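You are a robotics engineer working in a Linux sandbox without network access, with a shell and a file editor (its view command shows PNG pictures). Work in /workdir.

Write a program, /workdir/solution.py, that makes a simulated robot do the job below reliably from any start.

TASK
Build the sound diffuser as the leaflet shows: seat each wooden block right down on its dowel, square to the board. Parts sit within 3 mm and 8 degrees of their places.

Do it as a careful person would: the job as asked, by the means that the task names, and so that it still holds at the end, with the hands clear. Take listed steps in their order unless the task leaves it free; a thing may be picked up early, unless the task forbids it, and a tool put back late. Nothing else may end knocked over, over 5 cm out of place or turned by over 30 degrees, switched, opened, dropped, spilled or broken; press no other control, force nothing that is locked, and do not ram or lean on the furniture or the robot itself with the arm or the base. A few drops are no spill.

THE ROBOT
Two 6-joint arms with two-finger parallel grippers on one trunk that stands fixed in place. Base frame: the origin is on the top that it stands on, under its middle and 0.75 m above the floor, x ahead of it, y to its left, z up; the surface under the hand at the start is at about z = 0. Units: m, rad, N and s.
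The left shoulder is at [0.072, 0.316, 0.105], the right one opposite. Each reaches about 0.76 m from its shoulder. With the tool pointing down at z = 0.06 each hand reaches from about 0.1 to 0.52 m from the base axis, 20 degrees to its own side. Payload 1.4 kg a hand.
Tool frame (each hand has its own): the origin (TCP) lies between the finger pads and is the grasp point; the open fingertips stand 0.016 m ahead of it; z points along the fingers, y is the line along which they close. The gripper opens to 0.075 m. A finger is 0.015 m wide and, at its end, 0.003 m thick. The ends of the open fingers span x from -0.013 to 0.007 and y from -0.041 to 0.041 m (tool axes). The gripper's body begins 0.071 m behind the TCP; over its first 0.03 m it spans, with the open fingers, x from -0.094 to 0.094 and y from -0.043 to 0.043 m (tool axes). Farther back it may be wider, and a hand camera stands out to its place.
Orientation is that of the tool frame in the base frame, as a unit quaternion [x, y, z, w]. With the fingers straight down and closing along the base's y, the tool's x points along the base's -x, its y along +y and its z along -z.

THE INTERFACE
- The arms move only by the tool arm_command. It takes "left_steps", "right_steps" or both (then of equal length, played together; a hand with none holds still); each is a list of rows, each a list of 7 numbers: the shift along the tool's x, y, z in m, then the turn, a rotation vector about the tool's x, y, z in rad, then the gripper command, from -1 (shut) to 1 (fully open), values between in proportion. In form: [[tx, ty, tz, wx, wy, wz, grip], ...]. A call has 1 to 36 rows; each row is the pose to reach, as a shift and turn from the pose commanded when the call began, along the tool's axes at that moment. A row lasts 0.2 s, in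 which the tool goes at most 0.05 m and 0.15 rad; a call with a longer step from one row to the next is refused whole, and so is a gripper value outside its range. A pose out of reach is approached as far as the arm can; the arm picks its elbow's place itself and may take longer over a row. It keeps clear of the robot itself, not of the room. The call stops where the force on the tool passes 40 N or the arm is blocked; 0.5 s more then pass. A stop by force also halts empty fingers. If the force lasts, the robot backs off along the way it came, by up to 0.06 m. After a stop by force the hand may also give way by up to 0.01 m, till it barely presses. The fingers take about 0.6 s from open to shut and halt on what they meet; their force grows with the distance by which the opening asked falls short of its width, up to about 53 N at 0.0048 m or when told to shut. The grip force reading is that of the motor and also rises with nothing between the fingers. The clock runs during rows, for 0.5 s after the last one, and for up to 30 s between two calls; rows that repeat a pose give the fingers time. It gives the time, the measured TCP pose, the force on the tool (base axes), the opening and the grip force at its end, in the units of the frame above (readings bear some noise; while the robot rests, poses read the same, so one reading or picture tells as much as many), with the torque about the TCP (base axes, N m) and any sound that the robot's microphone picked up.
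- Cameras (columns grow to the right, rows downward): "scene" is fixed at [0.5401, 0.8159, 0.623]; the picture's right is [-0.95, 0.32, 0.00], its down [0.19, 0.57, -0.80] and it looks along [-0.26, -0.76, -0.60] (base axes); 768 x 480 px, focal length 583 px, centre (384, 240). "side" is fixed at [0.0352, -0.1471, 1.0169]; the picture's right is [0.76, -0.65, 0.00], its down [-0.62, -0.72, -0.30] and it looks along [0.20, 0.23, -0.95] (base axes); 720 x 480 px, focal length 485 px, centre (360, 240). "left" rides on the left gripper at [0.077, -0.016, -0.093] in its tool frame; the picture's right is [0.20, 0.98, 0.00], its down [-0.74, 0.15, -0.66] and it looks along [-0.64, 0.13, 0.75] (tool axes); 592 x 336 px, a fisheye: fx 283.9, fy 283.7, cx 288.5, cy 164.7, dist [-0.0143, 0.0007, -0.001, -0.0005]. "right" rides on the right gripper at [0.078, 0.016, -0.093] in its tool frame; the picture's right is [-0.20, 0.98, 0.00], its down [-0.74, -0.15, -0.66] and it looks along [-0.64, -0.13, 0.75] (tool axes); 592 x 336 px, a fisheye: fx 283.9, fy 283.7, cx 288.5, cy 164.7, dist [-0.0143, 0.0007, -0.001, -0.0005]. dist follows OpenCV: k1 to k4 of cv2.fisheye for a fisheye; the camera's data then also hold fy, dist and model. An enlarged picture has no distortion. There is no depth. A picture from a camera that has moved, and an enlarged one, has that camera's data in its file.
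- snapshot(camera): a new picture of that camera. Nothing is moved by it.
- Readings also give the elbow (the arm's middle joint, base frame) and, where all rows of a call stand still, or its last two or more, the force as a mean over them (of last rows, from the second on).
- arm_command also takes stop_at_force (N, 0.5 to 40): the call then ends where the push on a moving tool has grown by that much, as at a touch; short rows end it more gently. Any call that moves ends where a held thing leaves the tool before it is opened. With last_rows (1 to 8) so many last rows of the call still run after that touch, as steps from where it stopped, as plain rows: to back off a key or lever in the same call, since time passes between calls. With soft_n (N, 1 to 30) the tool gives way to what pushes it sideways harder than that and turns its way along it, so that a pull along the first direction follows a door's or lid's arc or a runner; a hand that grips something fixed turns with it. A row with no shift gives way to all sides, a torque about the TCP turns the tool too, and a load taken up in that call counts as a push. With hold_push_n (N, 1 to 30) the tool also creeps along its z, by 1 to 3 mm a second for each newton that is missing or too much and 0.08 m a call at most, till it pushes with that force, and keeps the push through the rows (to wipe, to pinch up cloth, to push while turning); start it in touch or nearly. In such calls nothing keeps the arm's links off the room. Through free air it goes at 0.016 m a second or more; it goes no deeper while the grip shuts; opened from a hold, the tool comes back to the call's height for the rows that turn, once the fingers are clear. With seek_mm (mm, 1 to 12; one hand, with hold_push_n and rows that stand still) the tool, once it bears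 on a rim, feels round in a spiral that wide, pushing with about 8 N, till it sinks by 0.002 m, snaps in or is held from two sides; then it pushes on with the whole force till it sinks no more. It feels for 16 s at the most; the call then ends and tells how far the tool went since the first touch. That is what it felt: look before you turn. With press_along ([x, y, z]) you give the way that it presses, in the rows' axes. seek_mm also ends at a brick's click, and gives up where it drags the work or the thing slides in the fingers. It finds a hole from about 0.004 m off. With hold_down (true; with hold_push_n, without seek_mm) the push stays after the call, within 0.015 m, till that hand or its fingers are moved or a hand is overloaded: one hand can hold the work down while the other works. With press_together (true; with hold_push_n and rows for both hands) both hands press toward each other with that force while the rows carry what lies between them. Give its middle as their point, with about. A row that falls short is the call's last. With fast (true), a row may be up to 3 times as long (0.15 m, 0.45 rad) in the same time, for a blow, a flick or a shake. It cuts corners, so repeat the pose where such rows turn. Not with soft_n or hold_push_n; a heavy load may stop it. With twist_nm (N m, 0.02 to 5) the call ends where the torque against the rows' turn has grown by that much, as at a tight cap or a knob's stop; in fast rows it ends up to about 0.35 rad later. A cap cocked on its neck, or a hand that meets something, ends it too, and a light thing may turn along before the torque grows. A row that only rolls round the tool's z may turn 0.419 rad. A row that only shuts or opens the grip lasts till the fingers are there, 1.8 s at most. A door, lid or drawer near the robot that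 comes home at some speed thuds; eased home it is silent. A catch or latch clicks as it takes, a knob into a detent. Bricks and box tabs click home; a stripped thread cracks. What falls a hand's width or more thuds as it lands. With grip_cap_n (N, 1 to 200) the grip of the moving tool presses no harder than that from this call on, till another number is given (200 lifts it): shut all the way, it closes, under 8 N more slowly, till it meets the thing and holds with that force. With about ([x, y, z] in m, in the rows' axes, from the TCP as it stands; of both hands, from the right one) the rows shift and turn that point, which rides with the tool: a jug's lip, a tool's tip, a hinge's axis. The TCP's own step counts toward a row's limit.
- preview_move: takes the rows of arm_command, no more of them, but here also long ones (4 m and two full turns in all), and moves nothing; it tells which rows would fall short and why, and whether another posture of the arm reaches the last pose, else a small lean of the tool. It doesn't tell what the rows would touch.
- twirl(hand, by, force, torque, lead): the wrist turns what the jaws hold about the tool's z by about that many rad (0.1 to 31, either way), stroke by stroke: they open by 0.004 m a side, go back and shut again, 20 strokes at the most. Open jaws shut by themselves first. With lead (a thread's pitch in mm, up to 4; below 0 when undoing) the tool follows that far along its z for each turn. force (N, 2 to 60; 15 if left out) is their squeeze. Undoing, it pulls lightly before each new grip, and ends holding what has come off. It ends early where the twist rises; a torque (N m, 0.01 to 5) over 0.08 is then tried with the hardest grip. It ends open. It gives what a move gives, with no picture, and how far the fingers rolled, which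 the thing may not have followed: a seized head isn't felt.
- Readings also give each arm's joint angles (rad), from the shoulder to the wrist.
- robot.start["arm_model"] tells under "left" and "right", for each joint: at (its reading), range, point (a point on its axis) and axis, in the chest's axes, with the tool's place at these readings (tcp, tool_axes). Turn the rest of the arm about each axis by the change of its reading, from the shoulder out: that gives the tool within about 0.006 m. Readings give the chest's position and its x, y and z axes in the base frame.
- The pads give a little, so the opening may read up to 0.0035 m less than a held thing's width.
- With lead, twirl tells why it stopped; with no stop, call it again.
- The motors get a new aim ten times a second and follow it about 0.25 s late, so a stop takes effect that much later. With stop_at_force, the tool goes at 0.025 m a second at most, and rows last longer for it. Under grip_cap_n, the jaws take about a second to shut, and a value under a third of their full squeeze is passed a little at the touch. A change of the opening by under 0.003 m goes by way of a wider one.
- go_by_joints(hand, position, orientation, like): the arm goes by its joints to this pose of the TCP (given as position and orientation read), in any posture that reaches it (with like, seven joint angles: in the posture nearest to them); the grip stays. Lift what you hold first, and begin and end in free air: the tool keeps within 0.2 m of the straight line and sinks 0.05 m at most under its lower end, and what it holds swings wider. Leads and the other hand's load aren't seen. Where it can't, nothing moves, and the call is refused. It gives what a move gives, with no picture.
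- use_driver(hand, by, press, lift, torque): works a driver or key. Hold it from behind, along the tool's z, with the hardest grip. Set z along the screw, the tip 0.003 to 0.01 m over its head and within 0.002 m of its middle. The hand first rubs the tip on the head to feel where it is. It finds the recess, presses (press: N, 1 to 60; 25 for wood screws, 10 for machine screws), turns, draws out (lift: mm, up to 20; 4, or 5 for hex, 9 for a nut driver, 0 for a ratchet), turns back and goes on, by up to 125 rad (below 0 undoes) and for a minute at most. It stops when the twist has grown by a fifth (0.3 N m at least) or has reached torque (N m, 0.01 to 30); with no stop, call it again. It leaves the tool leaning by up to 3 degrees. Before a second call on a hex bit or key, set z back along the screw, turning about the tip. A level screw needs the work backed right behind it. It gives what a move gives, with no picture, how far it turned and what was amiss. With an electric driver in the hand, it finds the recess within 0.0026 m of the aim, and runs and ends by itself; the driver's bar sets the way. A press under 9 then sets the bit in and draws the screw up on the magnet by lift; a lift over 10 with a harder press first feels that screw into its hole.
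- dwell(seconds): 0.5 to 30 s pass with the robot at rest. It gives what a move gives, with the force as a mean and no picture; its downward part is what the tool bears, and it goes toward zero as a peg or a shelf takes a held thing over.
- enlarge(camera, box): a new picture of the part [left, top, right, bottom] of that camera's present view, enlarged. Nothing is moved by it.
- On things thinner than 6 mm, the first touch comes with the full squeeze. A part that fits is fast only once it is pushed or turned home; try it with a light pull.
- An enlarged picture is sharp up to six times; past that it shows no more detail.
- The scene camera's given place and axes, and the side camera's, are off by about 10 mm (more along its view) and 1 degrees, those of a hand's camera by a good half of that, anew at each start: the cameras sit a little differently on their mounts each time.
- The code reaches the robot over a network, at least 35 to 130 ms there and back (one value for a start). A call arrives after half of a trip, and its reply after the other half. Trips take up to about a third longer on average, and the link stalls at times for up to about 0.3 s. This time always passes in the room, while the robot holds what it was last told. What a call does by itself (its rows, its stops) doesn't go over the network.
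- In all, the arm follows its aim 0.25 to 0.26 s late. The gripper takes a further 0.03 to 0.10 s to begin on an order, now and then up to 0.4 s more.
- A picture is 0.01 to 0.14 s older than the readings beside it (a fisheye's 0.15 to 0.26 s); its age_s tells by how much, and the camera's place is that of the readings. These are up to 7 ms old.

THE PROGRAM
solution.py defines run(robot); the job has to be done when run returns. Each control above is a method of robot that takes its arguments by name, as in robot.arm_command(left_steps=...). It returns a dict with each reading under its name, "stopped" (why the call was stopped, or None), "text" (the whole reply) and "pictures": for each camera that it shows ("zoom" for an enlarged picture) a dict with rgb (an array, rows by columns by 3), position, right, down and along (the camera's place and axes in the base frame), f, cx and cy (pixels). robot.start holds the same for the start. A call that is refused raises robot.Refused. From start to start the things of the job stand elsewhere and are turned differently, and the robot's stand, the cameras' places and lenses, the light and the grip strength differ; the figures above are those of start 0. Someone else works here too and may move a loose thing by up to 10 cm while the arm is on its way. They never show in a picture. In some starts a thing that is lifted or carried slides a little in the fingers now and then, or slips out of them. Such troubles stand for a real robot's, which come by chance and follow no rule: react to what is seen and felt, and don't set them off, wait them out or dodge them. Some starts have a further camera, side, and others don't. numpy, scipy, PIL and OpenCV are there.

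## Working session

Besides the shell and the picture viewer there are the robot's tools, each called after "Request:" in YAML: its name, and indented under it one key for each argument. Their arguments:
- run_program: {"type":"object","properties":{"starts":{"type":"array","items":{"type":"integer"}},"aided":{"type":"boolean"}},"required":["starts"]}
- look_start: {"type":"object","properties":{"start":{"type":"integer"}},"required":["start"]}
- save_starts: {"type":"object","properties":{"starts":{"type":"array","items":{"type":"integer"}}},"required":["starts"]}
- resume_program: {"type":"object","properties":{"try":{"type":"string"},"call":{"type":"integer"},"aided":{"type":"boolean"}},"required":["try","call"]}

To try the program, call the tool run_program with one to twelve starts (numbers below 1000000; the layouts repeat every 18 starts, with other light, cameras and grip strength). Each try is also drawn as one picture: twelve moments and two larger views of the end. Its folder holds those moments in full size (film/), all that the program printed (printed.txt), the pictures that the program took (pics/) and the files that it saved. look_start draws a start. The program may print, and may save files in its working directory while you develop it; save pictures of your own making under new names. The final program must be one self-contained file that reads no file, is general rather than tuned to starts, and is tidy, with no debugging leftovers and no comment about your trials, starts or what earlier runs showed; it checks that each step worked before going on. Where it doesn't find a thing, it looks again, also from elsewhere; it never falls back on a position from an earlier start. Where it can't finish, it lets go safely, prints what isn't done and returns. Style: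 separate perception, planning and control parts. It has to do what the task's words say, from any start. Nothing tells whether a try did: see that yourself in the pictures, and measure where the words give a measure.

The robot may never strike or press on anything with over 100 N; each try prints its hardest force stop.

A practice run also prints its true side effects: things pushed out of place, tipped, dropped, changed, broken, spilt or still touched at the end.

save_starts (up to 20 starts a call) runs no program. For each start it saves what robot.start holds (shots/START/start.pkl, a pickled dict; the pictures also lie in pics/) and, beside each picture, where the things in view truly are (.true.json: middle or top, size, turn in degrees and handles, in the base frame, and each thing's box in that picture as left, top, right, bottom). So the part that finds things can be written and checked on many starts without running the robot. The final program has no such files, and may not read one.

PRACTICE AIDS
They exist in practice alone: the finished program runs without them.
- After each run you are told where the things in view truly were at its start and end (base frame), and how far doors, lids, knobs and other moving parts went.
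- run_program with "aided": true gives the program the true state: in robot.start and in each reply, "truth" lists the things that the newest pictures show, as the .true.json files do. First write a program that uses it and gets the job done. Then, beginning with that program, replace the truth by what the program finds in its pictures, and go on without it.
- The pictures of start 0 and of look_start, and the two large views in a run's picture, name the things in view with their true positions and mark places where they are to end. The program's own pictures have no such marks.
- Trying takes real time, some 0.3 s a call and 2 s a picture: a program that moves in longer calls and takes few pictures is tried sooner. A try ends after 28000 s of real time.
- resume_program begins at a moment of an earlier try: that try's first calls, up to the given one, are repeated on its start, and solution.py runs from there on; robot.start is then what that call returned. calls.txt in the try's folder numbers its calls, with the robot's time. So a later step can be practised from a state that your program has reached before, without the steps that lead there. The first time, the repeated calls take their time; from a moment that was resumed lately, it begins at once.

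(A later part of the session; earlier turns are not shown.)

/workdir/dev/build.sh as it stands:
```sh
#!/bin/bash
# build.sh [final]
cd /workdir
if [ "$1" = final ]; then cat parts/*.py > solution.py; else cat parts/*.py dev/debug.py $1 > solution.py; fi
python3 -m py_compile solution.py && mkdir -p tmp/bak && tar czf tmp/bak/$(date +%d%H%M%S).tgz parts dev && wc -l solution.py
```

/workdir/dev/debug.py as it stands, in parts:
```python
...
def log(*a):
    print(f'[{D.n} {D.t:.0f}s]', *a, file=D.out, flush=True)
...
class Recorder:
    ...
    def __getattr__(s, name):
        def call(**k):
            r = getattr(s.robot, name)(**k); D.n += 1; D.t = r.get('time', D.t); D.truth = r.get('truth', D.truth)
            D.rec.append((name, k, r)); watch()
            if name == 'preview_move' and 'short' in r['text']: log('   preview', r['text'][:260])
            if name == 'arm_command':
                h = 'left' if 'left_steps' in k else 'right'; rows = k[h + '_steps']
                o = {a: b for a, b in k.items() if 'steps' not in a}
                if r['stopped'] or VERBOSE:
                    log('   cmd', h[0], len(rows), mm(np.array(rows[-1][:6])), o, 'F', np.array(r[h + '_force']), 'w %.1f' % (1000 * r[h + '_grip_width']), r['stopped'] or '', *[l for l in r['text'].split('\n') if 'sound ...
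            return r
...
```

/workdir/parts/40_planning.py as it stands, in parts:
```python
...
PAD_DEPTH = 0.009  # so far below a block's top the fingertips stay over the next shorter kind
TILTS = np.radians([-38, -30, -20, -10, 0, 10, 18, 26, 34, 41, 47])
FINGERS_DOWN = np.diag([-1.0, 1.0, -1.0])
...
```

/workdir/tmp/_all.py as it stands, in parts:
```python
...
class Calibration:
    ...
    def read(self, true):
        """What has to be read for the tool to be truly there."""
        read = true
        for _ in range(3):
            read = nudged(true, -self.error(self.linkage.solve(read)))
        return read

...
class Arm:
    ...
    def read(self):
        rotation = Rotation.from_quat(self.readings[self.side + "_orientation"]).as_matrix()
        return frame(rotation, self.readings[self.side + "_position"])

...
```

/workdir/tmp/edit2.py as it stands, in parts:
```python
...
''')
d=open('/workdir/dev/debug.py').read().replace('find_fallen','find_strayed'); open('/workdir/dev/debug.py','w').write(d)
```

```bash
cd /workdir; sed -i 's/TILTS = np.radians(\[-38, -30, /TILTS = np.radians([-30, /' parts/40_planning.py; python3 - <<'E'
p='/workdir/dev/debug.py'; s=open(p).read()
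s=s.replace("""            if name == 'arm_command':
""","""            for l in r.get('text', '').split('\\n'):
                if 'leant' in l or name == 'arm_command' and 'would meet' in l: log('   ###', l[:200])
            if name == 'arm_command':
""",1); open(p,'w').write(s)
E
dev/build.sh; df -h /workdir | tail -1
```

```text
2463 solution.py
/dev/vda        252G   14G   68G  17% /
```

Request:
run_program:
  starts: [83,75,77,72,86,85,80,84]
  aided: true

```text
start 83: the program ran to its end; ended at 955 s after 558 calls; force stops 0; side effects: none; picture: runs/027_start83/film.png
truly, at the start (base frame, m): short wooden block middle [0.159, -0.136, 0.015], turned 143.0 degrees; short wooden block middle [0.15, 0.27, 0.015], turned -44.0 degrees; short wooden block middle [0.251, 0.227, 0.015], turned -116.0 degrees; medium wooden block middle [0.209, -0.039, 0.028], turned -96.0 degrees; medium wooden block middle [0.174, 0.367, 0.028], turned 139.0 degrees; medium wooden block middle [0.435, -0.171, 0.028], turned -111.0 degrees; long wooden block middle [0.198, 0.041, 0.04], turned 37.0 degrees; long wooden block middle [0.447, 0.278, 0.04], turned -82.0 degrees; long wooden block middle [0.241, -0.208, 0.04], turned 160.0 degrees; long wooden block middle [0.377, 0.219, 0.04], turned -103.0 degrees; longest wooden block middle [0.514, 0.279, 0.053], turned -108.0 degrees; longest wooden block middle [0.475, 0.389, 0.053], turned 77.0 degrees; longest wooden block middle [0.415, -0.064, 0.053], turned 165.0 degrees; body sleeve middle [0.45, -0.295, 0.032], turned -90.0 degrees; head grille middle [0.41, -0.385, 0.035], turned -90.0 degrees; trim ring middle [0.31, -0.295, 0.005], turned -90.0 degrees
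truly, at the end (base frame, m): short wooden block middle [0.308, 0.142, 0.033], turned -90.0 degrees; short wooden block middle [0.349, 0.059, 0.033], turned 0.0 degrees; short wooden block middle [0.391, 0.101, 0.033], turned 0.0 degrees; medium wooden block middle [0.432, 0.101, 0.046], turned 0.0 degrees; medium wooden block middle [0.349, 0.142, 0.046], turned 90.0 degrees; medium wooden block middle [0.308, 0.018, 0.046], turned -1.0 degrees; long wooden block middle [0.308, 0.101, 0.058], turned 180.0 degrees; long wooden block middle [0.391, 0.059, 0.058], turned -90.0 degrees; long wooden block middle [0.349, 0.018, 0.058], turned 90.0 degrees; long wooden block middle [0.432, 0.142, 0.058], turned 179.0 degrees; longest wooden block middle [0.432, 0.059, 0.071], turned -90.0 degrees; longest wooden block middle [0.349, 0.101, 0.071], turned 90.0 degrees; longest wooden block middle [0.391, 0.018, 0.071], turned 180.0 degrees; microphone chassis on its stand middle [0.38, -0.52, 0.056], turned -90.0 degrees; transformer can middle [0.28, -0.385, 0.015], turned -90.0 degrees; head grille middle [0.41, -0.385, 0.035], turned -90.0 degrees
111 there is no free way for the left arm
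115 there is no free way for the left arm
284 the long block left the left hand
558 All thirteen blocks are seated.

start 75: the program ran to its end; ended at 908 s after 541 calls; force stops 0; side effects: none; picture: runs/027_start75/film.png
truly, at the start (base frame, m): short wooden block middle [0.093, -0.067, 0.015], turned 169.0 degrees; short wooden block middle [0.163, 0.278, 0.015], turned -161.0 degrees; short wooden block middle [0.203, 0.142, 0.015], turned -59.0 degrees; medium wooden block middle [0.329, -0.123, 0.028], turned 9.0 degrees; medium wooden block middle [0.294, 0.433, 0.028], turned -36.0 degrees; medium wooden block middle [0.437, -0.192, 0.028], turned -30.0 degrees; long wooden block middle [0.128, 0.069, 0.04], turned -67.0 degrees; long wooden block middle [0.432, 0.261, 0.04], turned -96.0 degrees; long wooden block middle [0.363, -0.205, 0.04], turned -53.0 degrees; long wooden block middle [0.327, 0.277, 0.04], turned -107.0 degrees; longest wooden block middle [0.523, 0.308, 0.053], turned -45.0 degrees; longest wooden block middle [0.433, 0.359, 0.053], turned -60.0 degrees; longest wooden block middle [0.45, -0.084, 0.053], turned 20.0 degrees; body sleeve middle [0.45, -0.295, 0.032], turned -90.0 degrees; head grille middle [0.41, -0.385, 0.035], turned -90.0 degrees; trim ring middle [0.31, -0.295, 0.005], turned -90.0 degrees
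truly, at the end (base frame, m): short wooden block middle [0.308, 0.142, 0.033], turned 180.0 degrees; short wooden block middle [0.391, 0.1, 0.033], turned 0.0 degrees; short wooden block middle [0.349, 0.058, 0.033], turned 90.0 degrees; medium wooden block middle [0.433, 0.1, 0.046], turned 89.0 degrees; medium wooden block middle [0.35, 0.141, 0.046], turned -90.0 degrees; medium wooden block middle [0.308, 0.017, 0.046], turned -89.0 degrees; long wooden block middle [0.432, 0.141, 0.058], turned 0.0 degrees; long wooden block middle [0.391, 0.058, 0.058], turned -180.0 degrees; long wooden block middle [0.349, 0.017, 0.058], turned -90.0 degrees; long wooden block middle [0.308, 0.1, 0.058], turned -180.0 degrees; longest wooden block middle [0.432, 0.058, 0.071], turned -90.0 degrees; longest wooden block middle [0.35, 0.1, 0.071], turned -90.0 degrees; longest wooden block middle [0.391, 0.017, 0.071], turned 90.0 degrees; microphone chassis on its stand middle [0.38, -0.52, 0.056], turned -90.0 degrees; transformer can middle [0.28, -0.385, 0.015], turned -90.0 degrees; head grille middle [0.41, -0.385, 0.035], turned -90.0 degrees
172 the short block does not go onto its dowel
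541 All thirteen blocks are seated.

start 77: the program ran to its end; ended at 703 s after 413 calls; force stops 0; side effects: none; picture: runs/027_start77/film.png
truly, at the start (base frame, m): short wooden block middle [0.176, -0.185, 0.015], turned -52.0 degrees; short wooden block middle [0.164, 0.315, 0.015], turned -107.0 degrees; short wooden block middle [0.204, 0.177, 0.015], turned 177.0 degrees; medium wooden block middle [0.279, -0.068, 0.028], turned -50.0 degrees; medium wooden block middle [0.372, 0.312, 0.028], turned -91.0 degrees; medium wooden block middle [0.481, -0.204, 0.028], turned -100.0 degrees; long wooden block middle [0.139, -0.023, 0.04], turned 13.0 degrees; long wooden block middle [0.426, 0.222, 0.04], turned -67.0 degrees; long wooden block middle [0.287, -0.174, 0.04], turned 10.0 degrees; long wooden block middle [0.335, 0.22, 0.04], turned -72.0 degrees; longest wooden block middle [0.494, 0.24, 0.053], turned 71.0 degrees; longest wooden block middle [0.434, 0.339, 0.053], turned 176.0 degrees; longest wooden block middle [0.462, -0.068, 0.053], turned 13.0 degrees; body sleeve middle [0.45, -0.295, 0.032], turned -90.0 degrees; head grille middle [0.41, -0.385, 0.035], turned -90.0 degrees; trim ring middle [0.31, -0.295, 0.005], turned -90.0 degrees
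truly, at the end (base frame, m): short wooden block middle [0.349, 0.059, 0.033], turned 0.0 degrees; short wooden block middle [0.308, 0.142, 0.033], turned 89.0 degrees; short wooden block middle [0.391, 0.101, 0.033], turned 180.0 degrees; medium wooden block middle [0.432, 0.101, 0.046], turned -1.0 degrees; medium wooden block middle [0.349, 0.142, 0.046], turned -90.0 degrees; medium wooden block middle [0.308, 0.018, 0.046], turned -180.0 degrees; long wooden block middle [0.432, 0.142, 0.058], turned 0.0 degrees; long wooden block middle [0.308, 0.101, 0.058], turned -90.0 degrees; long wooden block middle [0.349, 0.018, 0.058], turned 0.0 degrees; long wooden block middle [0.391, 0.059, 0.058], turned -90.0 degrees; longest wooden block middle [0.349, 0.101, 0.071], turned 90.0 degrees; longest wooden block middle [0.432, 0.059, 0.071], turned 180.0 degrees; longest wooden block middle [0.391, 0.018, 0.071], turned 0.0 degrees; microphone chassis on its stand middle [0.38, -0.52, 0.056], turned -90.0 degrees; transformer can middle [0.28, -0.385, 0.015], turned -90.0 degrees; head grille middle [0.41, -0.385, 0.035], turned -90.0 degrees
413 All thirteen blocks are seated.

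start 72: the program ran to its end; ended at 678 s after 409 calls; force stops 0; side effects: none; picture: runs/027_start72/film.png
truly, at the start (base frame, m): short wooden block middle [0.13, -0.08, 0.015], turned 28.0 degrees; short wooden block middle [0.15, 0.382, 0.015], turned -58.0 degrees; short wooden block middle [0.231, 0.303, 0.015], turned -74.0 degrees; medium wooden block middle [0.285, 0.007, 0.028], turned -66.0 degrees; medium wooden block middle [0.231, 0.416, 0.028], turned -122.0 degrees; medium wooden block middle [0.338, -0.084, 0.028], turned -79.0 degrees; long wooden block middle [0.158, 0.217, 0.04], turned -13.0 degrees; long wooden block middle [0.45, 0.333, 0.04], turned -109.0 degrees; long wooden block middle [0.272, -0.085, 0.04], turned -51.0 degrees; long wooden block middle [0.356, 0.326, 0.04], turned -102.0 degrees; longest wooden block middle [0.524, 0.417, 0.053], turned -109.0 degrees; longest wooden block middle [0.456, 0.438, 0.053], turned -109.0 degrees; longest wooden block middle [0.401, 0.017, 0.053], turned -98.0 degrees; head grille middle [0.41, -0.285, 0.035], turned -90.0 degrees; body sleeve middle [0.45, -0.195, 0.032], turned -90.0 degrees; transformer can middle [0.28, -0.285, 0.015], turned -90.0 degrees
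truly, at the end (base frame, m): short wooden block middle [0.349, 0.159, 0.033], turned 90.0 degrees; short wooden block middle [0.308, 0.242, 0.033], turned 90.0 degrees; short wooden block middle [0.391, 0.201, 0.033], turned 0.0 degrees; medium wooden block middle [0.349, 0.242, 0.046], turned -90.0 degrees; medium wooden block middle [0.308, 0.118, 0.046], turned -180.0 degrees; medium wooden block middle [0.432, 0.201, 0.046], turned -90.0 degrees; long wooden block middle [0.432, 0.242, 0.058], turned 180.0 degrees; long wooden block middle [0.308, 0.201, 0.058], turned 180.0 degrees; long wooden block middle [0.349, 0.118, 0.058], turned 0.0 degrees; long wooden block middle [0.391, 0.159, 0.058], turned 180.0 degrees; longest wooden block middle [0.349, 0.201, 0.071], turned -90.0 degrees; longest wooden block middle [0.391, 0.118, 0.071], turned 180.0 degrees; longest wooden block middle [0.432, 0.159, 0.071], turned -90.0 degrees; microphone chassis on its stand middle [0.38, -0.42, 0.056], turned -90.0 degrees; transformer can middle [0.28, -0.285, 0.015], turned -90.0 degrees; head grille middle [0.41, -0.285, 0.035], turned -90.0 degrees
409 All thirteen blocks are seated.

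start 86: the program ran to its end; ended at 877 s after 487 calls; force stops 0; side effects: none; picture: runs/027_start86/film.png
truly, at the start (base frame, m): short wooden block middle [0.17, -0.216, 0.015], turned 89.0 degrees; short wooden block middle [0.175, 0.266, 0.015], turned -76.0 degrees; short wooden block middle [0.243, 0.267, 0.015], turned -96.0 degrees; medium wooden block middle [0.294, -0.102, 0.028], turned -114.0 degrees; medium wooden block middle [0.334, 0.431, 0.028], turned -58.0 degrees; medium wooden block middle [0.297, -0.191, 0.028], turned -21.0 degrees; long wooden block middle [0.227, -0.089, 0.04], turned 71.0 degrees; long wooden block middle [0.473, 0.235, 0.04], turned -87.0 degrees; long wooden block middle [0.405, -0.074, 0.04], turned -119.0 degrees; long wooden block middle [0.337, 0.263, 0.04], turned -115.0 degrees; longest wooden block middle [0.476, 0.3, 0.053], turned -66.0 degrees; longest wooden block middle [0.396, 0.363, 0.053], turned -73.0 degrees; longest wooden block middle [0.472, -0.1, 0.053], turned 90.0 degrees; body sleeve middle [0.45, -0.295, 0.032], turned -90.0 degrees; head grille middle [0.41, -0.385, 0.035], turned -90.0 degrees; trim ring middle [0.31, -0.295, 0.005], turned -90.0 degrees
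truly, at the end (base frame, m): short wooden block middle [0.35, 0.059, 0.033], turned 179.0 degrees; short wooden block middle [0.308, 0.142, 0.033], turned 0.0 degrees; short wooden block middle [0.391, 0.101, 0.033], turned -180.0 degrees; medium wooden block middle [0.433, 0.101, 0.046], turned -86.0 degrees; medium wooden block middle [0.35, 0.142, 0.046], turned -90.0 degrees; medium wooden block middle [0.308, 0.018, 0.046], turned -90.0 degrees; long wooden block middle [0.433, 0.142, 0.058], turned 90.0 degrees; long wooden block middle [0.35, 0.017, 0.058], turned 0.0 degrees; long wooden block middle [0.308, 0.1, 0.058], turned 0.0 degrees; long wooden block middle [0.392, 0.059, 0.058], turned 180.0 degrees; longest wooden block middle [0.35, 0.101, 0.071], turned -90.0 degrees; longest wooden block middle [0.433, 0.059, 0.071], turned -90.0 degrees; longest wooden block middle [0.391, 0.018, 0.071], turned 90.0 degrees; microphone chassis on its stand middle [0.38, -0.52, 0.056], turned -90.0 degrees; transformer can middle [0.28, -0.385, 0.015], turned -90.0 degrees; head grille middle [0.41, -0.385, 0.035], turned -90.0 degrees
249 the long block left the left hand
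487 All thirteen blocks are seated.

start 85: the program ran to its end; ended at 739 s after 452 calls; force stops 0; side effects: none; picture: runs/027_start85/film.png
truly, at the start (base frame, m): short wooden block middle [0.071, -0.161, 0.015], turned 160.0 degrees; short wooden block middle [0.063, 0.145, 0.015], turned -89.0 degrees; short wooden block middle [0.156, 0.113, 0.015], turned -121.0 degrees; medium wooden block middle [0.277, -0.121, 0.028], turned -118.0 degrees; medium wooden block middle [0.263, 0.248, 0.028], turned -86.0 degrees; medium wooden block middle [0.388, -0.193, 0.028], turned -82.0 degrees; long wooden block middle [0.156, -0.143, 0.04], turned 15.0 degrees; long wooden block middle [0.347, 0.206, 0.04], turned -90.0 degrees; long wooden block middle [0.259, -0.252, 0.04], turned -15.0 degrees; long wooden block middle [0.268, 0.186, 0.04], turned -89.0 degrees; longest wooden block middle [0.435, 0.256, 0.053], turned -93.0 degrees; longest wooden block middle [0.305, 0.337, 0.053], turned 177.0 degrees; longest wooden block middle [0.394, -0.129, 0.053], turned -74.0 degrees; body sleeve middle [0.4, -0.345, 0.032], turned -90.0 degrees; head grille middle [0.36, -0.435, 0.035], turned -90.0 degrees; trim ring middle [0.26, -0.345, 0.005], turned -90.0 degrees
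truly, at the end (base frame, m): short wooden block middle [0.3, 0.009, 0.033], turned -90.0 degrees; short wooden block middle [0.258, 0.092, 0.033], turned 0.0 degrees; short wooden block middle [0.341, 0.051, 0.033], turned 0.0 degrees; medium wooden block middle [0.382, 0.051, 0.046], turned 0.0 degrees; medium wooden block middle [0.299, 0.092, 0.046], turned 0.0 degrees; medium wooden block middle [0.258, -0.032, 0.046], turned 0.0 degrees; long wooden block middle [0.299, -0.032, 0.058], turned 180.0 degrees; long wooden block middle [0.382, 0.092, 0.058], turned -180.0 degrees; long wooden block middle [0.258, 0.051, 0.058], turned -90.0 degrees; long wooden block middle [0.341, 0.009, 0.058], turned -90.0 degrees; longest wooden block middle [0.341, -0.032, 0.071], turned -90.0 degrees; longest wooden block middle [0.299, 0.051, 0.071], turned -179.0 degrees; longest wooden block middle [0.382, 0.009, 0.071], turned -90.0 degrees; microphone chassis on its stand middle [0.33, -0.57, 0.056], turned -90.0 degrees; transformer can middle [0.23, -0.435, 0.015], turned -90.0 degrees; head grille middle [0.36, -0.435, 0.035], turned -90.0 degrees
61 there is no free way for the left arm
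92 the left hand did not get to the short block: out of reach
100 there is no free way for the right arm
129 there is no free way for the right arm
452 All thirteen blocks are seated.

start 80: the program ran to its end; ended at 788 s after 472 calls; force stops 0; side effects: none; picture: runs/027_start80/film.png
truly, at the start (base frame, m): short wooden block middle [0.191, -0.057, 0.015], turned 96.0 degrees; short wooden block middle [0.183, 0.283, 0.015], turned -58.0 degrees; short wooden block middle [0.258, 0.321, 0.015], turned -120.0 degrees; medium wooden block middle [0.422, -0.059, 0.028], turned -128.0 degrees; medium wooden block middle [0.3, 0.468, 0.028], turned -47.0 degrees; medium wooden block middle [0.466, -0.149, 0.028], turned -71.0 degrees; long wooden block middle [0.13, 0.065, 0.04], turned -103.0 degrees; long wooden block middle [0.415, 0.313, 0.04], turned -96.0 degrees; long wooden block middle [0.347, -0.125, 0.04], turned -15.0 degrees; long wooden block middle [0.348, 0.34, 0.04], turned -95.0 degrees; longest wooden block middle [0.474, 0.307, 0.053], turned -89.0 degrees; longest wooden block middle [0.461, 0.429, 0.053], turned -125.0 degrees; longest wooden block middle [0.497, -0.054, 0.053], turned 104.0 degrees; head grille middle [0.41, -0.335, 0.035], turned -90.0 degrees; body sleeve middle [0.45, -0.245, 0.032], turned -90.0 degrees; trim ring middle [0.31, -0.245, 0.005], turned -90.0 degrees
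truly, at the end (base frame, m): short wooden block middle [0.391, 0.151, 0.033], turned 90.0 degrees; short wooden block middle [0.308, 0.192, 0.033], turned 90.0 degrees; short wooden block middle [0.35, 0.109, 0.033], turned -180.0 degrees; medium wooden block middle [0.432, 0.151, 0.046], turned -89.0 degrees; medium wooden block middle [0.349, 0.192, 0.046], turned -90.0 degrees; medium wooden block middle [0.308, 0.068, 0.046], turned -90.0 degrees; long wooden block middle [0.432, 0.192, 0.058], turned -90.0 degrees; long wooden block middle [0.391, 0.109, 0.058], turned -90.0 degrees; long wooden block middle [0.349, 0.068, 0.058], turned -90.0 degrees; long wooden block middle [0.308, 0.151, 0.058], turned -179.0 degrees; longest wooden block middle [0.432, 0.109, 0.071], turned -90.0 degrees; longest wooden block middle [0.349, 0.151, 0.071], turned -179.0 degrees; longest wooden block middle [0.391, 0.068, 0.071], turned 180.0 degrees; microphone chassis on its stand middle [0.38, -0.47, 0.056], turned -90.0 degrees; transformer can middle [0.28, -0.335, 0.015], turned -90.0 degrees; head grille middle [0.41, -0.335, 0.035], turned -90.0 degrees
472 All thirteen blocks are seated.

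start 84: the program ran to its end; ended at 712 s after 411 calls; force stops 0; side effects: none; picture: runs/027_start84/film.png
truly, at the start (base frame, m): short wooden block middle [0.1, -0.086, 0.015], turned 93.0 degrees; short wooden block middle [0.193, 0.324, 0.015], turned -63.0 degrees; short wooden block middle [0.168, 0.143, 0.015], turned -45.0 degrees; medium wooden block middle [0.351, -0.075, 0.028], turned -90.0 degrees; medium wooden block middle [0.334, 0.305, 0.028], turned 96.0 degrees; medium wooden block middle [0.453, -0.188, 0.028], turned -49.0 degrees; long wooden block middle [0.171, 0.0, 0.04], turned -92.0 degrees; long wooden block middle [0.41, 0.28, 0.04], turned -121.0 degrees; long wooden block middle [0.323, -0.204, 0.04], turned 15.0 degrees; long wooden block middle [0.335, 0.234, 0.04], turned -67.0 degrees; longest wooden block middle [0.569, 0.285, 0.053], turned -51.0 degrees; longest wooden block middle [0.399, 0.388, 0.053], turned 140.0 degrees; longest wooden block middle [0.428, -0.089, 0.053], turned 60.0 degrees; body sleeve middle [0.45, -0.295, 0.032], turned -90.0 degrees; head grille middle [0.41, -0.385, 0.035], turned -90.0 degrees; trim ring middle [0.31, -0.295, 0.005], turned -90.0 degrees
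truly, at the end (base frame, m): short wooden block middle [0.391, 0.101, 0.033], turned 179.0 degrees; short wooden block middle [0.349, 0.059, 0.033], turned -90.0 degrees; short wooden block middle [0.308, 0.142, 0.033], turned -90.0 degrees; medium wooden block middle [0.432, 0.101, 0.046], turned -90.0 degrees; medium wooden block middle [0.349, 0.142, 0.046], turned 0.0 degrees; medium wooden block middle [0.308, 0.018, 0.046], turned 1.0 degrees; long wooden block middle [0.391, 0.059, 0.058], turned 0.0 degrees; long wooden block middle [0.432, 0.142, 0.058], turned 90.0 degrees; long wooden block middle [0.308, 0.101, 0.058], turned 90.0 degrees; long wooden block middle [0.349, 0.018, 0.058], turned -90.0 degrees; longest wooden block middle [0.432, 0.059, 0.071], turned -90.0 degrees; longest wooden block middle [0.349, 0.101, 0.071], turned 89.0 degrees; longest wooden block middle [0.391, 0.018, 0.071], turned 0.0 degrees; microphone chassis on its stand middle [0.38, -0.52, 0.056], turned -90.0 degrees; transformer can middle [0.28, -0.385, 0.015], turned -90.0 degrees; red tape gun middle [0.164, 0.754, 0.029], turned 10.0 degrees
411 All thirteen blocks are seated.
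```

```bash
cd /workdir && ls && ls runs | tail -12 && grep -n "###" runs/027_*/log.txt | cut -c1-220 | head -20; cat dev/build.sh; wc -l parts/*.py
```

```text
__pycache__
dev
parts
pics
runs
shots
solution.py
start0
tmp
026_start31
026_start33
026_start35
026_start40
027_start72
027_start75
027_start77
027_start80
027_start83
027_start84
027_start85
027_start86
runs/027_start85/log.txt:27:[92 192s]    ### left hand out of reach, approached as far as the arm can: row 3 (row 3: the arm would meet the robot's body; short by 0.006 m and 0.0 rad)
#!/bin/bash
# build.sh [final]
cd /workdir
if [ "$1" = final ]; then cat parts/*.py > solution.py; else cat parts/*.py dev/debug.py $1 > solution.py; fi
python3 -m py_compile solution.py && mkdir -p tmp/bak && tar czf tmp/bak/$(date +%d%H%M%S).tgz parts dev && wc -l solution.py
    36 parts/00_head.py
   125 parts/10_geometry.py
   153 parts/15_arm_model.py
   348 parts/20_edges.py
   425 parts/30_finding.py
   192 parts/35_room.py
   140 parts/37_eyes.py
   181 parts/40_planning.py
   216 parts/45_choosing.py
   164 parts/50_control.py
   336 parts/60_job.py
  2316 total
```

```bash
cd /workdir && cat parts/00_head.py parts/50_control.py
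```

```text
"""Builds the sound diffuser of the leaflet: thirteen wooden blocks, each seated on its dowel.

The parts of this file, in order: what is known beforehand, geometry, the arms as models, perception,
planning, control and the job itself. Lengths are in metres and poses are 4 x 4 matrices. The "room"
frame is the base frame as the cameras see it, tied to the board.
"""
import itertools

import cv2
import numpy as np
from scipy import ndimage
from scipy.linalg import block_diag
from scipy.sparse.csgraph import dijkstra
from scipy.spatial.transform import Rotation

# ======================================================================================
# The kit and the robot
# ======================================================================================

WIDTH = 0.040
LENGTHS = {"short": 0.030, "medium": 0.055, "long": 0.080, "longest": 0.105}  # the leaflet's order
PLAN = (("long", "medium", "longest", None),  # the leaflet's view from above, red strip at the bottom
        (None, "short", "long", "longest"),
        ("medium", "longest", "short", "long"),
        ("short", "long", None, "medium"))
PITCH = 0.0416
BOARD_SIDE, BOARD_TOP = 0.196, 0.018
DOWEL_RADIUS, DOWEL_TOP, DOWEL_CHAMFER = 0.0048, 0.0337, 0.0012
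STRIP = (-0.0953, -0.0868, -0.0503, 0.0503)  # x from, to, y from, to on the board
BEVEL = 0.0006
CELLS = {(i, j): np.array([(1.5 - i) * PITCH, (1.5 - j) * PITCH])
         for i in range(4) for j in range(4) if PLAN[i][j]}

SIDES = {"left": 1.0, "right": -1.0}
FULL_OPENING = 0.075
TIP = 0.016  # how far the fingertips stand ahead of the TCP


# ======================================================================================
# Control: one arm with its gripper and camera
# ======================================================================================


class Setback(Exception):
    """A step did not work; the job takes stock and tries again."""


class Arm:
    """Moves one arm to poses in the room, as its calibration says that they must be read."""

    ROW_SHIFT, ROW_TURN, CALL_ROWS = 0.035, 0.12, 26
    OUT_OF_REACH = "out of reach"

    def __init__(self, robot, side, readings):
        self.robot, self.side, self.readings = robot, side, readings
        chest = frame_of(readings["chest axes"], readings["chest position"])
        self.linkage = Linkage(readings["arm_model"][side], chest)
        self.calibration = Calibration(self.linkage)
        self.first_picture = readings["pictures"][side]
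        self.mount = inverse(self.read) @ View(self.first_picture).given
        self.lookouts = high_postures(self)
        self.asked_opening = FULL_OPENING
        self.other = None
        self.aim = self.read
        self.held = self.grip = self.first_grip = None
        self.span = WIDTH  # the width of what the fingers are to hold
        self.mishaps = []  # poses of the tool that were aimed at when something went wrong
        self.patience = 1.5  # a pose near more mishaps than this is not tried again

    @property
    def read(self):
        rotation = Rotation.from_quat(self.readings[self.side + "_orientation"]).as_matrix()
        return frame(rotation, self.readings[self.side + "_position"])

    @property
    def angles(self):
        return self.linkage.solve(self.read)

    @property
    def pose(self):
        return self.calibration.true(self.read)

    @property
    def opening(self):
        return self.readings[self.side + "_grip_width"]

    @property
    def grips(self):
        return abs(self.opening - self.span) < 0.004

    @property
    def blank(self):
        """A view of the hand's camera that only tells which parts of it the gripper leaves free."""
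        return self.view_of(self.first_picture, self.read)

    def view_of(self, picture, read):
        """The view of a picture that was taken at this reading."""
        view = View(picture)
        view.pose = self.calibration.true(read) @ self.mount
        Fingers(self.opening).mask_in(view, self.mount, 0.0015)
        return view

    def link_balls(self, count):
        """Balls in the room that cover so many of the links: turret, upper arm and forearm."""
        _, joints, axes = self.linkage.forward(self.angles)
        foot, shoulder, elbow, wrist = np.array([[*self.linkage.base, 0.03]]), joints[:, 1], joints[:, 2], joints[:, 3]
        crook = elbow + 0.055 * unit(np.cross(wrist - elbow, axes[:, 2]))
        links = (foot, shoulder, 2), (shoulder, elbow, 6), (crook, wrist, 6)
        return np.vstack([balls_along(*link, 0.05)[0] for link in links[:count]])

    def balls(self):
        """Balls in the room that cover the whole arm as it stands."""
        gripper = gripper_balls(self.opening, SIDES[self.side])
        gripper[:, :3] = carry(self.pose, gripper[:, :3])
        return np.vstack([gripper, self.link_balls(3)])

    def rows(self, start, poses):
        """A call's rows through these poses, their turns running on past half a circle."""
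        steps = inverse(start) @ poses
        turns = turn_of(steps)
        for before, after in zip(turns, turns[1:]):
            if norm(after - before) > np.pi:
                after -= 2 * np.pi * unit(after)
        grip = np.full(len(steps), 2 * self.asked_opening / FULL_OPENING - 1)
        return {self.side + "_steps": np.column_stack([steps[:, :3, 3], turns, grip]).tolist()}

    def can_follow(self, postures):
        """Whether a way through these postures keeps clear of the robot itself, by its own reckoning."""
        lengths = np.r_[0, np.cumsum(np.linalg.norm(np.diff(postures, axis=0), axis=1))]
        along = np.linspace(0, lengths[-1], 31)[1:]
        poses = self.linkage.forward(np.column_stack([np.interp(along, lengths, joint) for joint in postures.T]))[0]
        try:
            return "would meet" not in self.robot.preview_move(**self.rows(self.read, poses))["text"]
        except self.robot.Refused:
            return True

    def play(self, poses, **options):
        """Send rows through these poses as they are to be read. Gives the reason of a stop, if any."""
        self.aim = self.read
        for some in np.array_split(poses, -(-len(poses) // self.CALL_ROWS)):
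            try:
                reply = self.robot.arm_command(**self.rows(self.aim, some), **options)
            except self.robot.Refused as refusal:
                raise Setback(f"a move of the {self.side} arm was refused: {refusal}") from refusal
            self.readings.update(reply)
            stopped = reply["stopped"] or (self.OUT_OF_REACH if self.OUT_OF_REACH in reply["text"] else None)
            self.aim = self.read if stopped else some[-1]
            if self.held is not None and not self.grips:
                raise Setback(f"the {self.held.kind} block left the {self.side} hand")
            if stopped:
                return stopped
        return None

    def follow(self, postures):
        """Go through postures in free air, easing into and out of each."""
        poses = []
        for start, end in zip(postures, postures[1:]):
            tools = self.linkage.forward(start + np.outer(np.linspace(0, 1, 21), end - start))[0]
            steps = twist_between(tools[:-1], tools[1:]).reshape(-1, 2, 3)
            count = int(1.6 * 20 * (np.linalg.norm(steps, axis=2) / [self.ROW_SHIFT, self.ROW_TURN]).max()) + 2
            shares = (1 - np.cos(np.linspace(0, np.pi, count + 1)[1:])) / 2
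            poses += list(self.linkage.forward(start + np.outer(shares, end - start))[0])
        stopped = self.play(np.array(poses + poses[-1:] * 2))
        if stopped:
            raise Setback(f"the {self.side} arm was stopped on its way: {stopped}")

    def slide(self, goal, pace=0.012, **options):
        """Go straight to a pose, `pace` metres a row. Gives the reason of a stop, if any."""
        start = self.pose
        twist = twist_between(start, goal)
        count = int(max(norm(twist[:3]), 0.2 * norm(twist[3:])) / pace) + 1
        poses = self.calibration.read(between(start, goal, np.arange(1, count + 1) / count))
        return self.play(np.concatenate([poses, poses[[-1, -1]]]), **options)

    def miss(self, goal, point):
        """How far a point of the tool's frame is from where the goal puts it, height counting less
        and every degree of the tool's turn as half a millimetre."""
        pose = self.pose
        shift = (carry(pose, point) - carry(goal, point)) * [1, 1, 0.4]
        return max(norm(shift), 0.03 * norm(twist_between(pose, goal)[3:]))

    def settle(self, goal, within, point=PAD):
        """Take out by the readings what the joints' friction left of the way."""
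        for _ in range(5):
            miss = self.miss(goal, point)
            if miss < within:
                return
            stopped = self.slide(between(self.pose, goal, [0.75 if miss < 0.002 else 1.0])[0])
            if stopped == self.OUT_OF_REACH:
                return
            if stopped:
                raise Setback(f"the {self.side} hand met something: {stopped}")

    def relax(self):
        """Take back what was commanded beyond the thing that the tool bears on."""
        self.play(np.array([self.read @ inverse(self.aim) @ self.read]))

    def set_opening(self, opening):
        self.asked_opening = opening
        self.play(np.array([self.read] * 3))
```

```bash
cd /workdir && cat parts/60_job.py
```

```text
# ======================================================================================
# The job
# ======================================================================================


class Job:
    """Surveys the table, then takes stock and makes one move, round after round, till the blocks are seated."""

    MOST_ROUNDS = 90
    TABLE = table_grid(0.04, (0.06, 0.58, -0.42, 0.56)).reshape(-1, 3) + UP * 0.03

    def __init__(self, robot):
        readings = dict(robot.start)
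        self.arms = [Arm(robot, side, readings) for side in SIDES]
        self.arms[0].other, self.arms[1].other = self.arms[::-1]
        self.room = Room()
        self.eyes = Eyes(robot, self.room, self.arms)
        self.chooser = Chooser(self.room, self.arms)
        self.sweeps, self.balks, self.redone = 0, 0, []

    # ---- Getting about

    def space(self, arm):
        return Space(self.room, arm, max(arm.opening, arm.asked_opening), arm.held, arm.grip, (), arm.other.balls())

    def go(self, arm, posture, *onward):
        """Go to a posture, provided that the arm can also go on from there to the further ones."""
        for route in itertools.islice(self.space(arm).routes(arm.angles, posture), 4):
            if arm.can_follow(np.array([*route, *onward])):
                return arm.follow(route)
        raise Setback(f"there is no free way for the {arm.side} arm")

    def go_to(self, arm, *tools):
        self.go(arm, *arm.linkage.solve(arm.calibration.read(np.array(tools))))

    def park(self, arm):
        """Turn the arm outward, with its upper arm upright over its foot."""
        heading = 0.9 * SIDES[arm.side]
        place = arm.linkage.base + 0.32 * np.array([np.cos(heading), np.sin(heading)])
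        rest = arm.linkage.solve(pointing([*place, 0.26], heading, 0.6))
        if norm(arm.angles - rest) > 0.1:
            self.go(arm, rest)

    def tour(self, arm, postures):
        """Visit postures in turn, pausing at each; one that cannot be got to is left out."""
        self.park(arm.other)
        arm.asked_opening = OPEN
        for posture in postures:
            try:
                self.go(arm, posture)
            except Setback as setback:
                print(setback)
            else:
                yield posture

    # ---- Looking round

    def survey(self):
        """Find where the hands' cameras sit, the board and the blocks, from further places if need be."""
        for arm in self.arms:
            arm.asked_opening = OPEN
            outward = unit(np.r_[arm.read[:2, 3] - arm.linkage.base, 0])
            arm.slide(nudged(arm.pose, np.r_[UP * 0.07, np.cross(outward, UP) * 0.45]), pace=0.02)
            self.park(arm)
        parts = self.TABLE, self.TABLE[self.TABLE[:, 1] > -0.08], self.TABLE[self.TABLE[:, 1] < 0.22]
        fixed_views = [(name, self.eyes.fixed_view(name, part)) for name in self.eyes.fixed for part in parts]
        taken = {arm: [] for arm in self.arms}
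        for done in (0, 5, 10):
            for arm in self.arms:
                points = self.TABLE[self.TABLE[:, 1] * SIDES[arm.side] > -0.25]
                postures = viewpoints(self.room, arm, points, done + 5)[done:]
                for _ in self.tour(arm, sorted(postures, key=lambda angles: angles[5])):
                    taken[arm].append((arm.read, self.eyes.hand_view(arm).picture))
                self.park(arm)
            mounts = [find_mount([picture for _, picture in taken[arm]], arm.mount, arm.opening) for arm in self.arms]
            if all(mount is not None for mount in mounts):
                for arm, mount in zip(self.arms, mounts):
                    arm.mount = mount
                hand_views = [(arm, read, arm.view_of(picture, read))
                              for arm in self.arms for read, picture in taken[arm]]
                if self.eyes.take_in([entry for entry in fixed_views if entry[1] is not None], hand_views):
                    return
        raise Setback("the pictures do not show the board and the fingers")

    def search(self, points, found, count, attempt):
        """Look at some points, with the fixed cameras and with each hand from so many places, which differ
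        from one attempt to the next, till `found` says so."""
        self.eyes.glance(points)
        views = []
        for arm in sorted(self.arms, key=lambda arm: norm(arm.linkage.base - points[:, :2].mean(0))):
            if found():
                return
            views.append(self.eyes.look(arm))
            for _ in self.tour(arm, viewpoints(self.room, arm, points, attempt * count)[-count:]):
                views.append(self.eyes.look(arm))
                if found():
                    return
            self.park(arm)
            self.room.seek([view for view in views if view is not None] + self.eyes.glance(points), points)

    def find_lost(self):
        """Search round where each lost block was. One that is not near there counts as missing."""
        for block in self.room.lost():
            for reach in 0.12, 0.2:
                if block.lost and block.searches < 4:
                    round_it = table_grid(reach / 3, (-reach, 1.1 * reach) * 2).reshape(-1, 3)
                    block.searches += 1
                    self.search(round_it + [*block.pose[:2, 3], 0.02], lambda: not block.lost, 3, block.searches)
            if block.lost and block.cell is None:
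                self.room.blocks.remove(block)
            block.lost = False

    def sweep(self):
        """Search the whole table for the missing blocks."""
        self.sweeps += 1
        self.search(self.TABLE, lambda: not self.room.missing(), 4, self.sweeps)

    def inspect(self):
        """Measure the seated blocks anew, from above."""
        tops = np.array([block.top for block in self.room.seated().values()])
        for block in self.room.seated().values():
            block.doubt = doubt([0.0005, 0.0005, 0.001], [0.3, 0.3, 3])
        arm = min(self.arms, key=lambda arm: norm(arm.linkage.base - tops[:, :2].mean(0)))
        for _ in self.tour(arm, viewpoints(self.room, arm, tops, 2)):
            self.eyes.look(arm)

    # ---- Taking and setting down

    def take(self, move):
        """Grip and lift a block. False if it is no longer as it was."""
        arm, block = move.arm, move.block
        planned = block.pose
        self.park(arm.other)
        arm.asked_opening = OPEN
        self.go_to(arm, backed(planned @ move.grip, HOVER), planned @ move.grip)
        for distance in (0.55 * HOVER, 0.0, None):
            block.loosen(0.003, 4)
            self.eyes.look(arm)
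            if block.lost:
                raise Setback(f"the {block.kind} block is not where it was")
            twist = twist_between(planned, block.pose)
            if norm(twist[:3]) > 0.012 or norm(twist[3:]) > 0.15:
                return False
            stopped = distance is not None and arm.slide(backed(block.pose @ move.grip, distance), stop_at_force=15)
            if stopped:
                raise Setback(f"the {arm.side} hand did not get to the {block.kind} block: {stopped}")
        arm.settle(block.pose @ move.grip, 0.0012)
        arm.span = 2 * np.abs(move.grip[:3, 1]) @ block.half
        arm.set_opening(0.0)
        if not arm.grips:
            raise Setback(f"the {arm.side} hand did not get the {block.kind} block")
        self.room.hand_out(block)
        arm.held, arm.grip = block, inverse(block.pose) @ arm.pose
        arm.first_grip = arm.grip = shifted(arm.grip, -arm.grip[:3, 1] * (arm.grip[:3, 1] @ arm.grip[:3, 3]))
        self.eyes.look(arm)
        arm.first_grip = arm.grip
        self.lift(arm)
        return True

    def lift(self, arm):
        """Raise the held block straight up, to where it has room on all sides if that can be had."""
        tools = shifted(arm.pose, np.outer(np.arange(LIFT, 0.14, 0.01), UP))
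        space = self.space(arm)
        angles = space.postures(tools)
        gaps = np.where(arm.linkage.slack(angles) > 0.02, space.clearances(angles)[0], -1)
        arm.slide(tools[np.minimum(gaps, 0.008).argmax()], pace=0.008)

    def line_up(self, arm, pose):
        """Bring the held block's foot to where it is in this pose, until a picture shows it there."""
        foot = -UP * arm.held.length / 2
        for _ in range(3):
            arm.settle(pose @ arm.grip, 0.0007, carry(inverse(arm.grip), foot))
            self.eyes.look(arm)
            if arm.miss(pose @ arm.grip, carry(inverse(arm.grip), foot)) < 0.0009:
                return

    def lower(self, arm, pose, pace):
        """Lower the held block to a pose, or till it meets something. Gives how far above it that leaves it."""
        arm.slide(pose @ arm.grip, pace, stop_at_force=15)
        return (arm.pose @ inverse(arm.grip))[2, 3] - pose[2, 3]

    def seat(self, move):
        arm, goal = move.arm, move.goal
        shifts = way_in(self.room, move.block, move.cell)
        if shifts is None:
            raise Setback(f"something is in the way of the {move.block.kind} block")
        gate, beside, over = shifts
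        self.go_to(arm, shifted(goal, gate) @ arm.grip)
        self.eyes.look(arm)
        arm.settle(shifted(goal, gate) @ arm.grip, 0.003)
        if self.lower(arm, shifted(goal, beside), 0.005) > 0.006:
            raise Setback(f"the {move.block.kind} block met something on its way in")
        for trial in (0, 0), (0, 0), (1, 0), (-1, 0), (0, 1), (0, -1):
            aside = 0.0015 * np.array([*trial, 0])
            self.line_up(arm, shifted(goal, over + aside))
            if over[2] > DOWEL_CLEAR + 0.001:
                if self.lower(arm, shifted(goal, UP * DOWEL_CLEAR + aside), 0.004) > over[2] - DOWEL_CLEAR - 0.008:
                    continue
                over = UP * DOWEL_CLEAR
                self.line_up(arm, shifted(goal, over + aside))
            left = self.lower(arm, shifted(goal, aside - UP * 0.004), 0.002) - 0.004
            if 0.0015 < left < 0.011:
                left = self.lower(arm, shifted(goal, -UP * 0.005), 0.002) - 0.005
            if left < 0.0015:
                return self.let_go(arm, move.cell)
        raise Setback(f"the {move.block.kind} block does not go onto its dowel")

    def put_down(self, move):
        """Set the held block on the table. After balking at three spots, let it go from as low as it gets."""
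        arm, goal = move.arm, move.goal
        self.go_to(arm, shifted(goal, UP * LIFT) @ arm.grip, goal @ arm.grip)
        self.eyes.look(arm)
        for start, end, pace in (LIFT, 0.005, 0.005), (0.005, -0.002, 0.002):
            arm.settle(shifted(goal, UP * start) @ arm.grip, 0.002)
            if all(self.lower(arm, shifted(goal, UP * end), pace) > 0.006 for _ in range(2)):
                self.balks += 1
                if self.balks < 4:
                    raise Setback(f"the {move.block.kind} block did not get down to the table")
                break
        self.let_go(arm)

    def let_go(self, arm, cell=None):
        """Open the fingers, back away and look at how the block was left."""
        arm.relax()
        block = arm.held
        block.pose, block.cell = arm.pose @ inverse(arm.grip), cell
        if cell is None:
            block.pose = block.at_rest
            block.loosen(0.005, 6)
        else:
            square = yaw_of(block.pose) - yaw_of(self.room.board.pose)
            block.pose = self.room.board.seat(cell, block.length) @ upright(np.zeros(3), square)
            block.doubt = doubt([0.0005, 0.0005, 0.001], [0.3, 0.3, 2])
        arm.held, self.balks = None, 0
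        self.room.take_back(block)
        arm.set_opening(AJAR)
        arm.slide(backed(arm.pose, 0.7 * HOVER))
        self.eyes.look(arm)

    def carry_out(self, move):
        aim = move.block.pose @ move.grip
        try:
            if self.take(move):
                aim = move.goal @ move.grip
                (self.put_down if move.cell is None else self.seat)(move)
        except Setback:
            if move.arm.held is None or move.arm.grips:
                move.arm.mishaps.append(aim)
            raise

    def free_hand(self, arm):
        """Get a hand empty and clear of things."""
        block = arm.held
        if block is not None and arm.grips:
            self.lift(arm)
            self.eyes.look(arm)
            move = self.chooser.setting_down(arm)
            if move is None:
                raise Setback(f"there is no room to put the {block.kind} block down")
            arm.mishaps.append(move.goal @ move.grip)
            self.put_down(move)
            arm.mishaps.pop()
            return
        if block is not None:
            block.pose = upright([*(arm.pose @ inverse(arm.grip))[:2, 3], block.length / 2])
            block.lost, block.proven, arm.held = True, False, None
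            self.room.take_back(block)
        if arm.asked_opening < AJAR:
            arm.set_opening(AJAR)
        if self.space(arm).clearances(arm.angles[None])[0][0] < 0.012:
            arm.slide(backed(arm.pose, 0.7 * HOVER))

    # ---- The whole

    def take_stock(self):
        """Empty the hands, find what is lost, and count a crooked block as loose if it can be done again."""
        for arm in self.arms:
            self.free_hand(arm)
        self.find_lost()
        if self.room.missing() and not self.sweeps:
            self.sweep()
        for block in self.room.crooked():
            if self.redone.count(block.cell) < 2 and self.chooser.can_take(block):
                self.redone.append(block.cell)
                block.cell = None

    def build(self):
        inspected = False
        for _ in range(self.MOST_ROUNDS):
            try:
                self.take_stock()
                kind = next((kind for kind in LENGTHS if self.room.open_cells(kind)), None)
                move = kind and self.chooser.next_move(kind)
                if move:
                    inspected = False
                    self.carry_out(move)
                elif kind is None and not inspected:
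                    inspected = True
                    self.inspect()
                elif kind and self.room.in_doubt(kind) and self.sweeps < 5:
                    self.room.forget_unproven(kind)
                    self.sweep()
                elif kind and any(arm.patience < min(len(arm.mishaps), 5) for arm in self.arms):
                    for arm in self.arms:
                        arm.patience += 1
                elif kind and not self.chooser.unseats:
                    self.chooser.unseats = True
                else:
                    return
            except Setback as setback:
                print(setback)

    def finish(self):
        """Leave the hands empty and clear, and tell what is not done."""
        for step, arm in itertools.product((self.free_hand, self.free_hand, self.park), self.arms):
            try:
                step(arm)
            except Setback as setback:
                print(setback)
        faults = [f"no {kind} block in row {i + 1}, column {j + 1}"
                  for kind in LENGTHS for i, j in self.room.open_cells(kind)]
        faults += [f"the {block.kind} block in row {block.cell[0] + 1}, column {block.cell[1] + 1} sits crooked"
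                   for block in self.room.crooked()]
        print("Not done: " + "; ".join(faults) + "." if faults else "All thirteen blocks are seated.")


def run(robot):
    job = Job(robot)
    try:
        job.survey()
        job.build()
    except Setback as setback:
        print(setback)
    job.finish()
```

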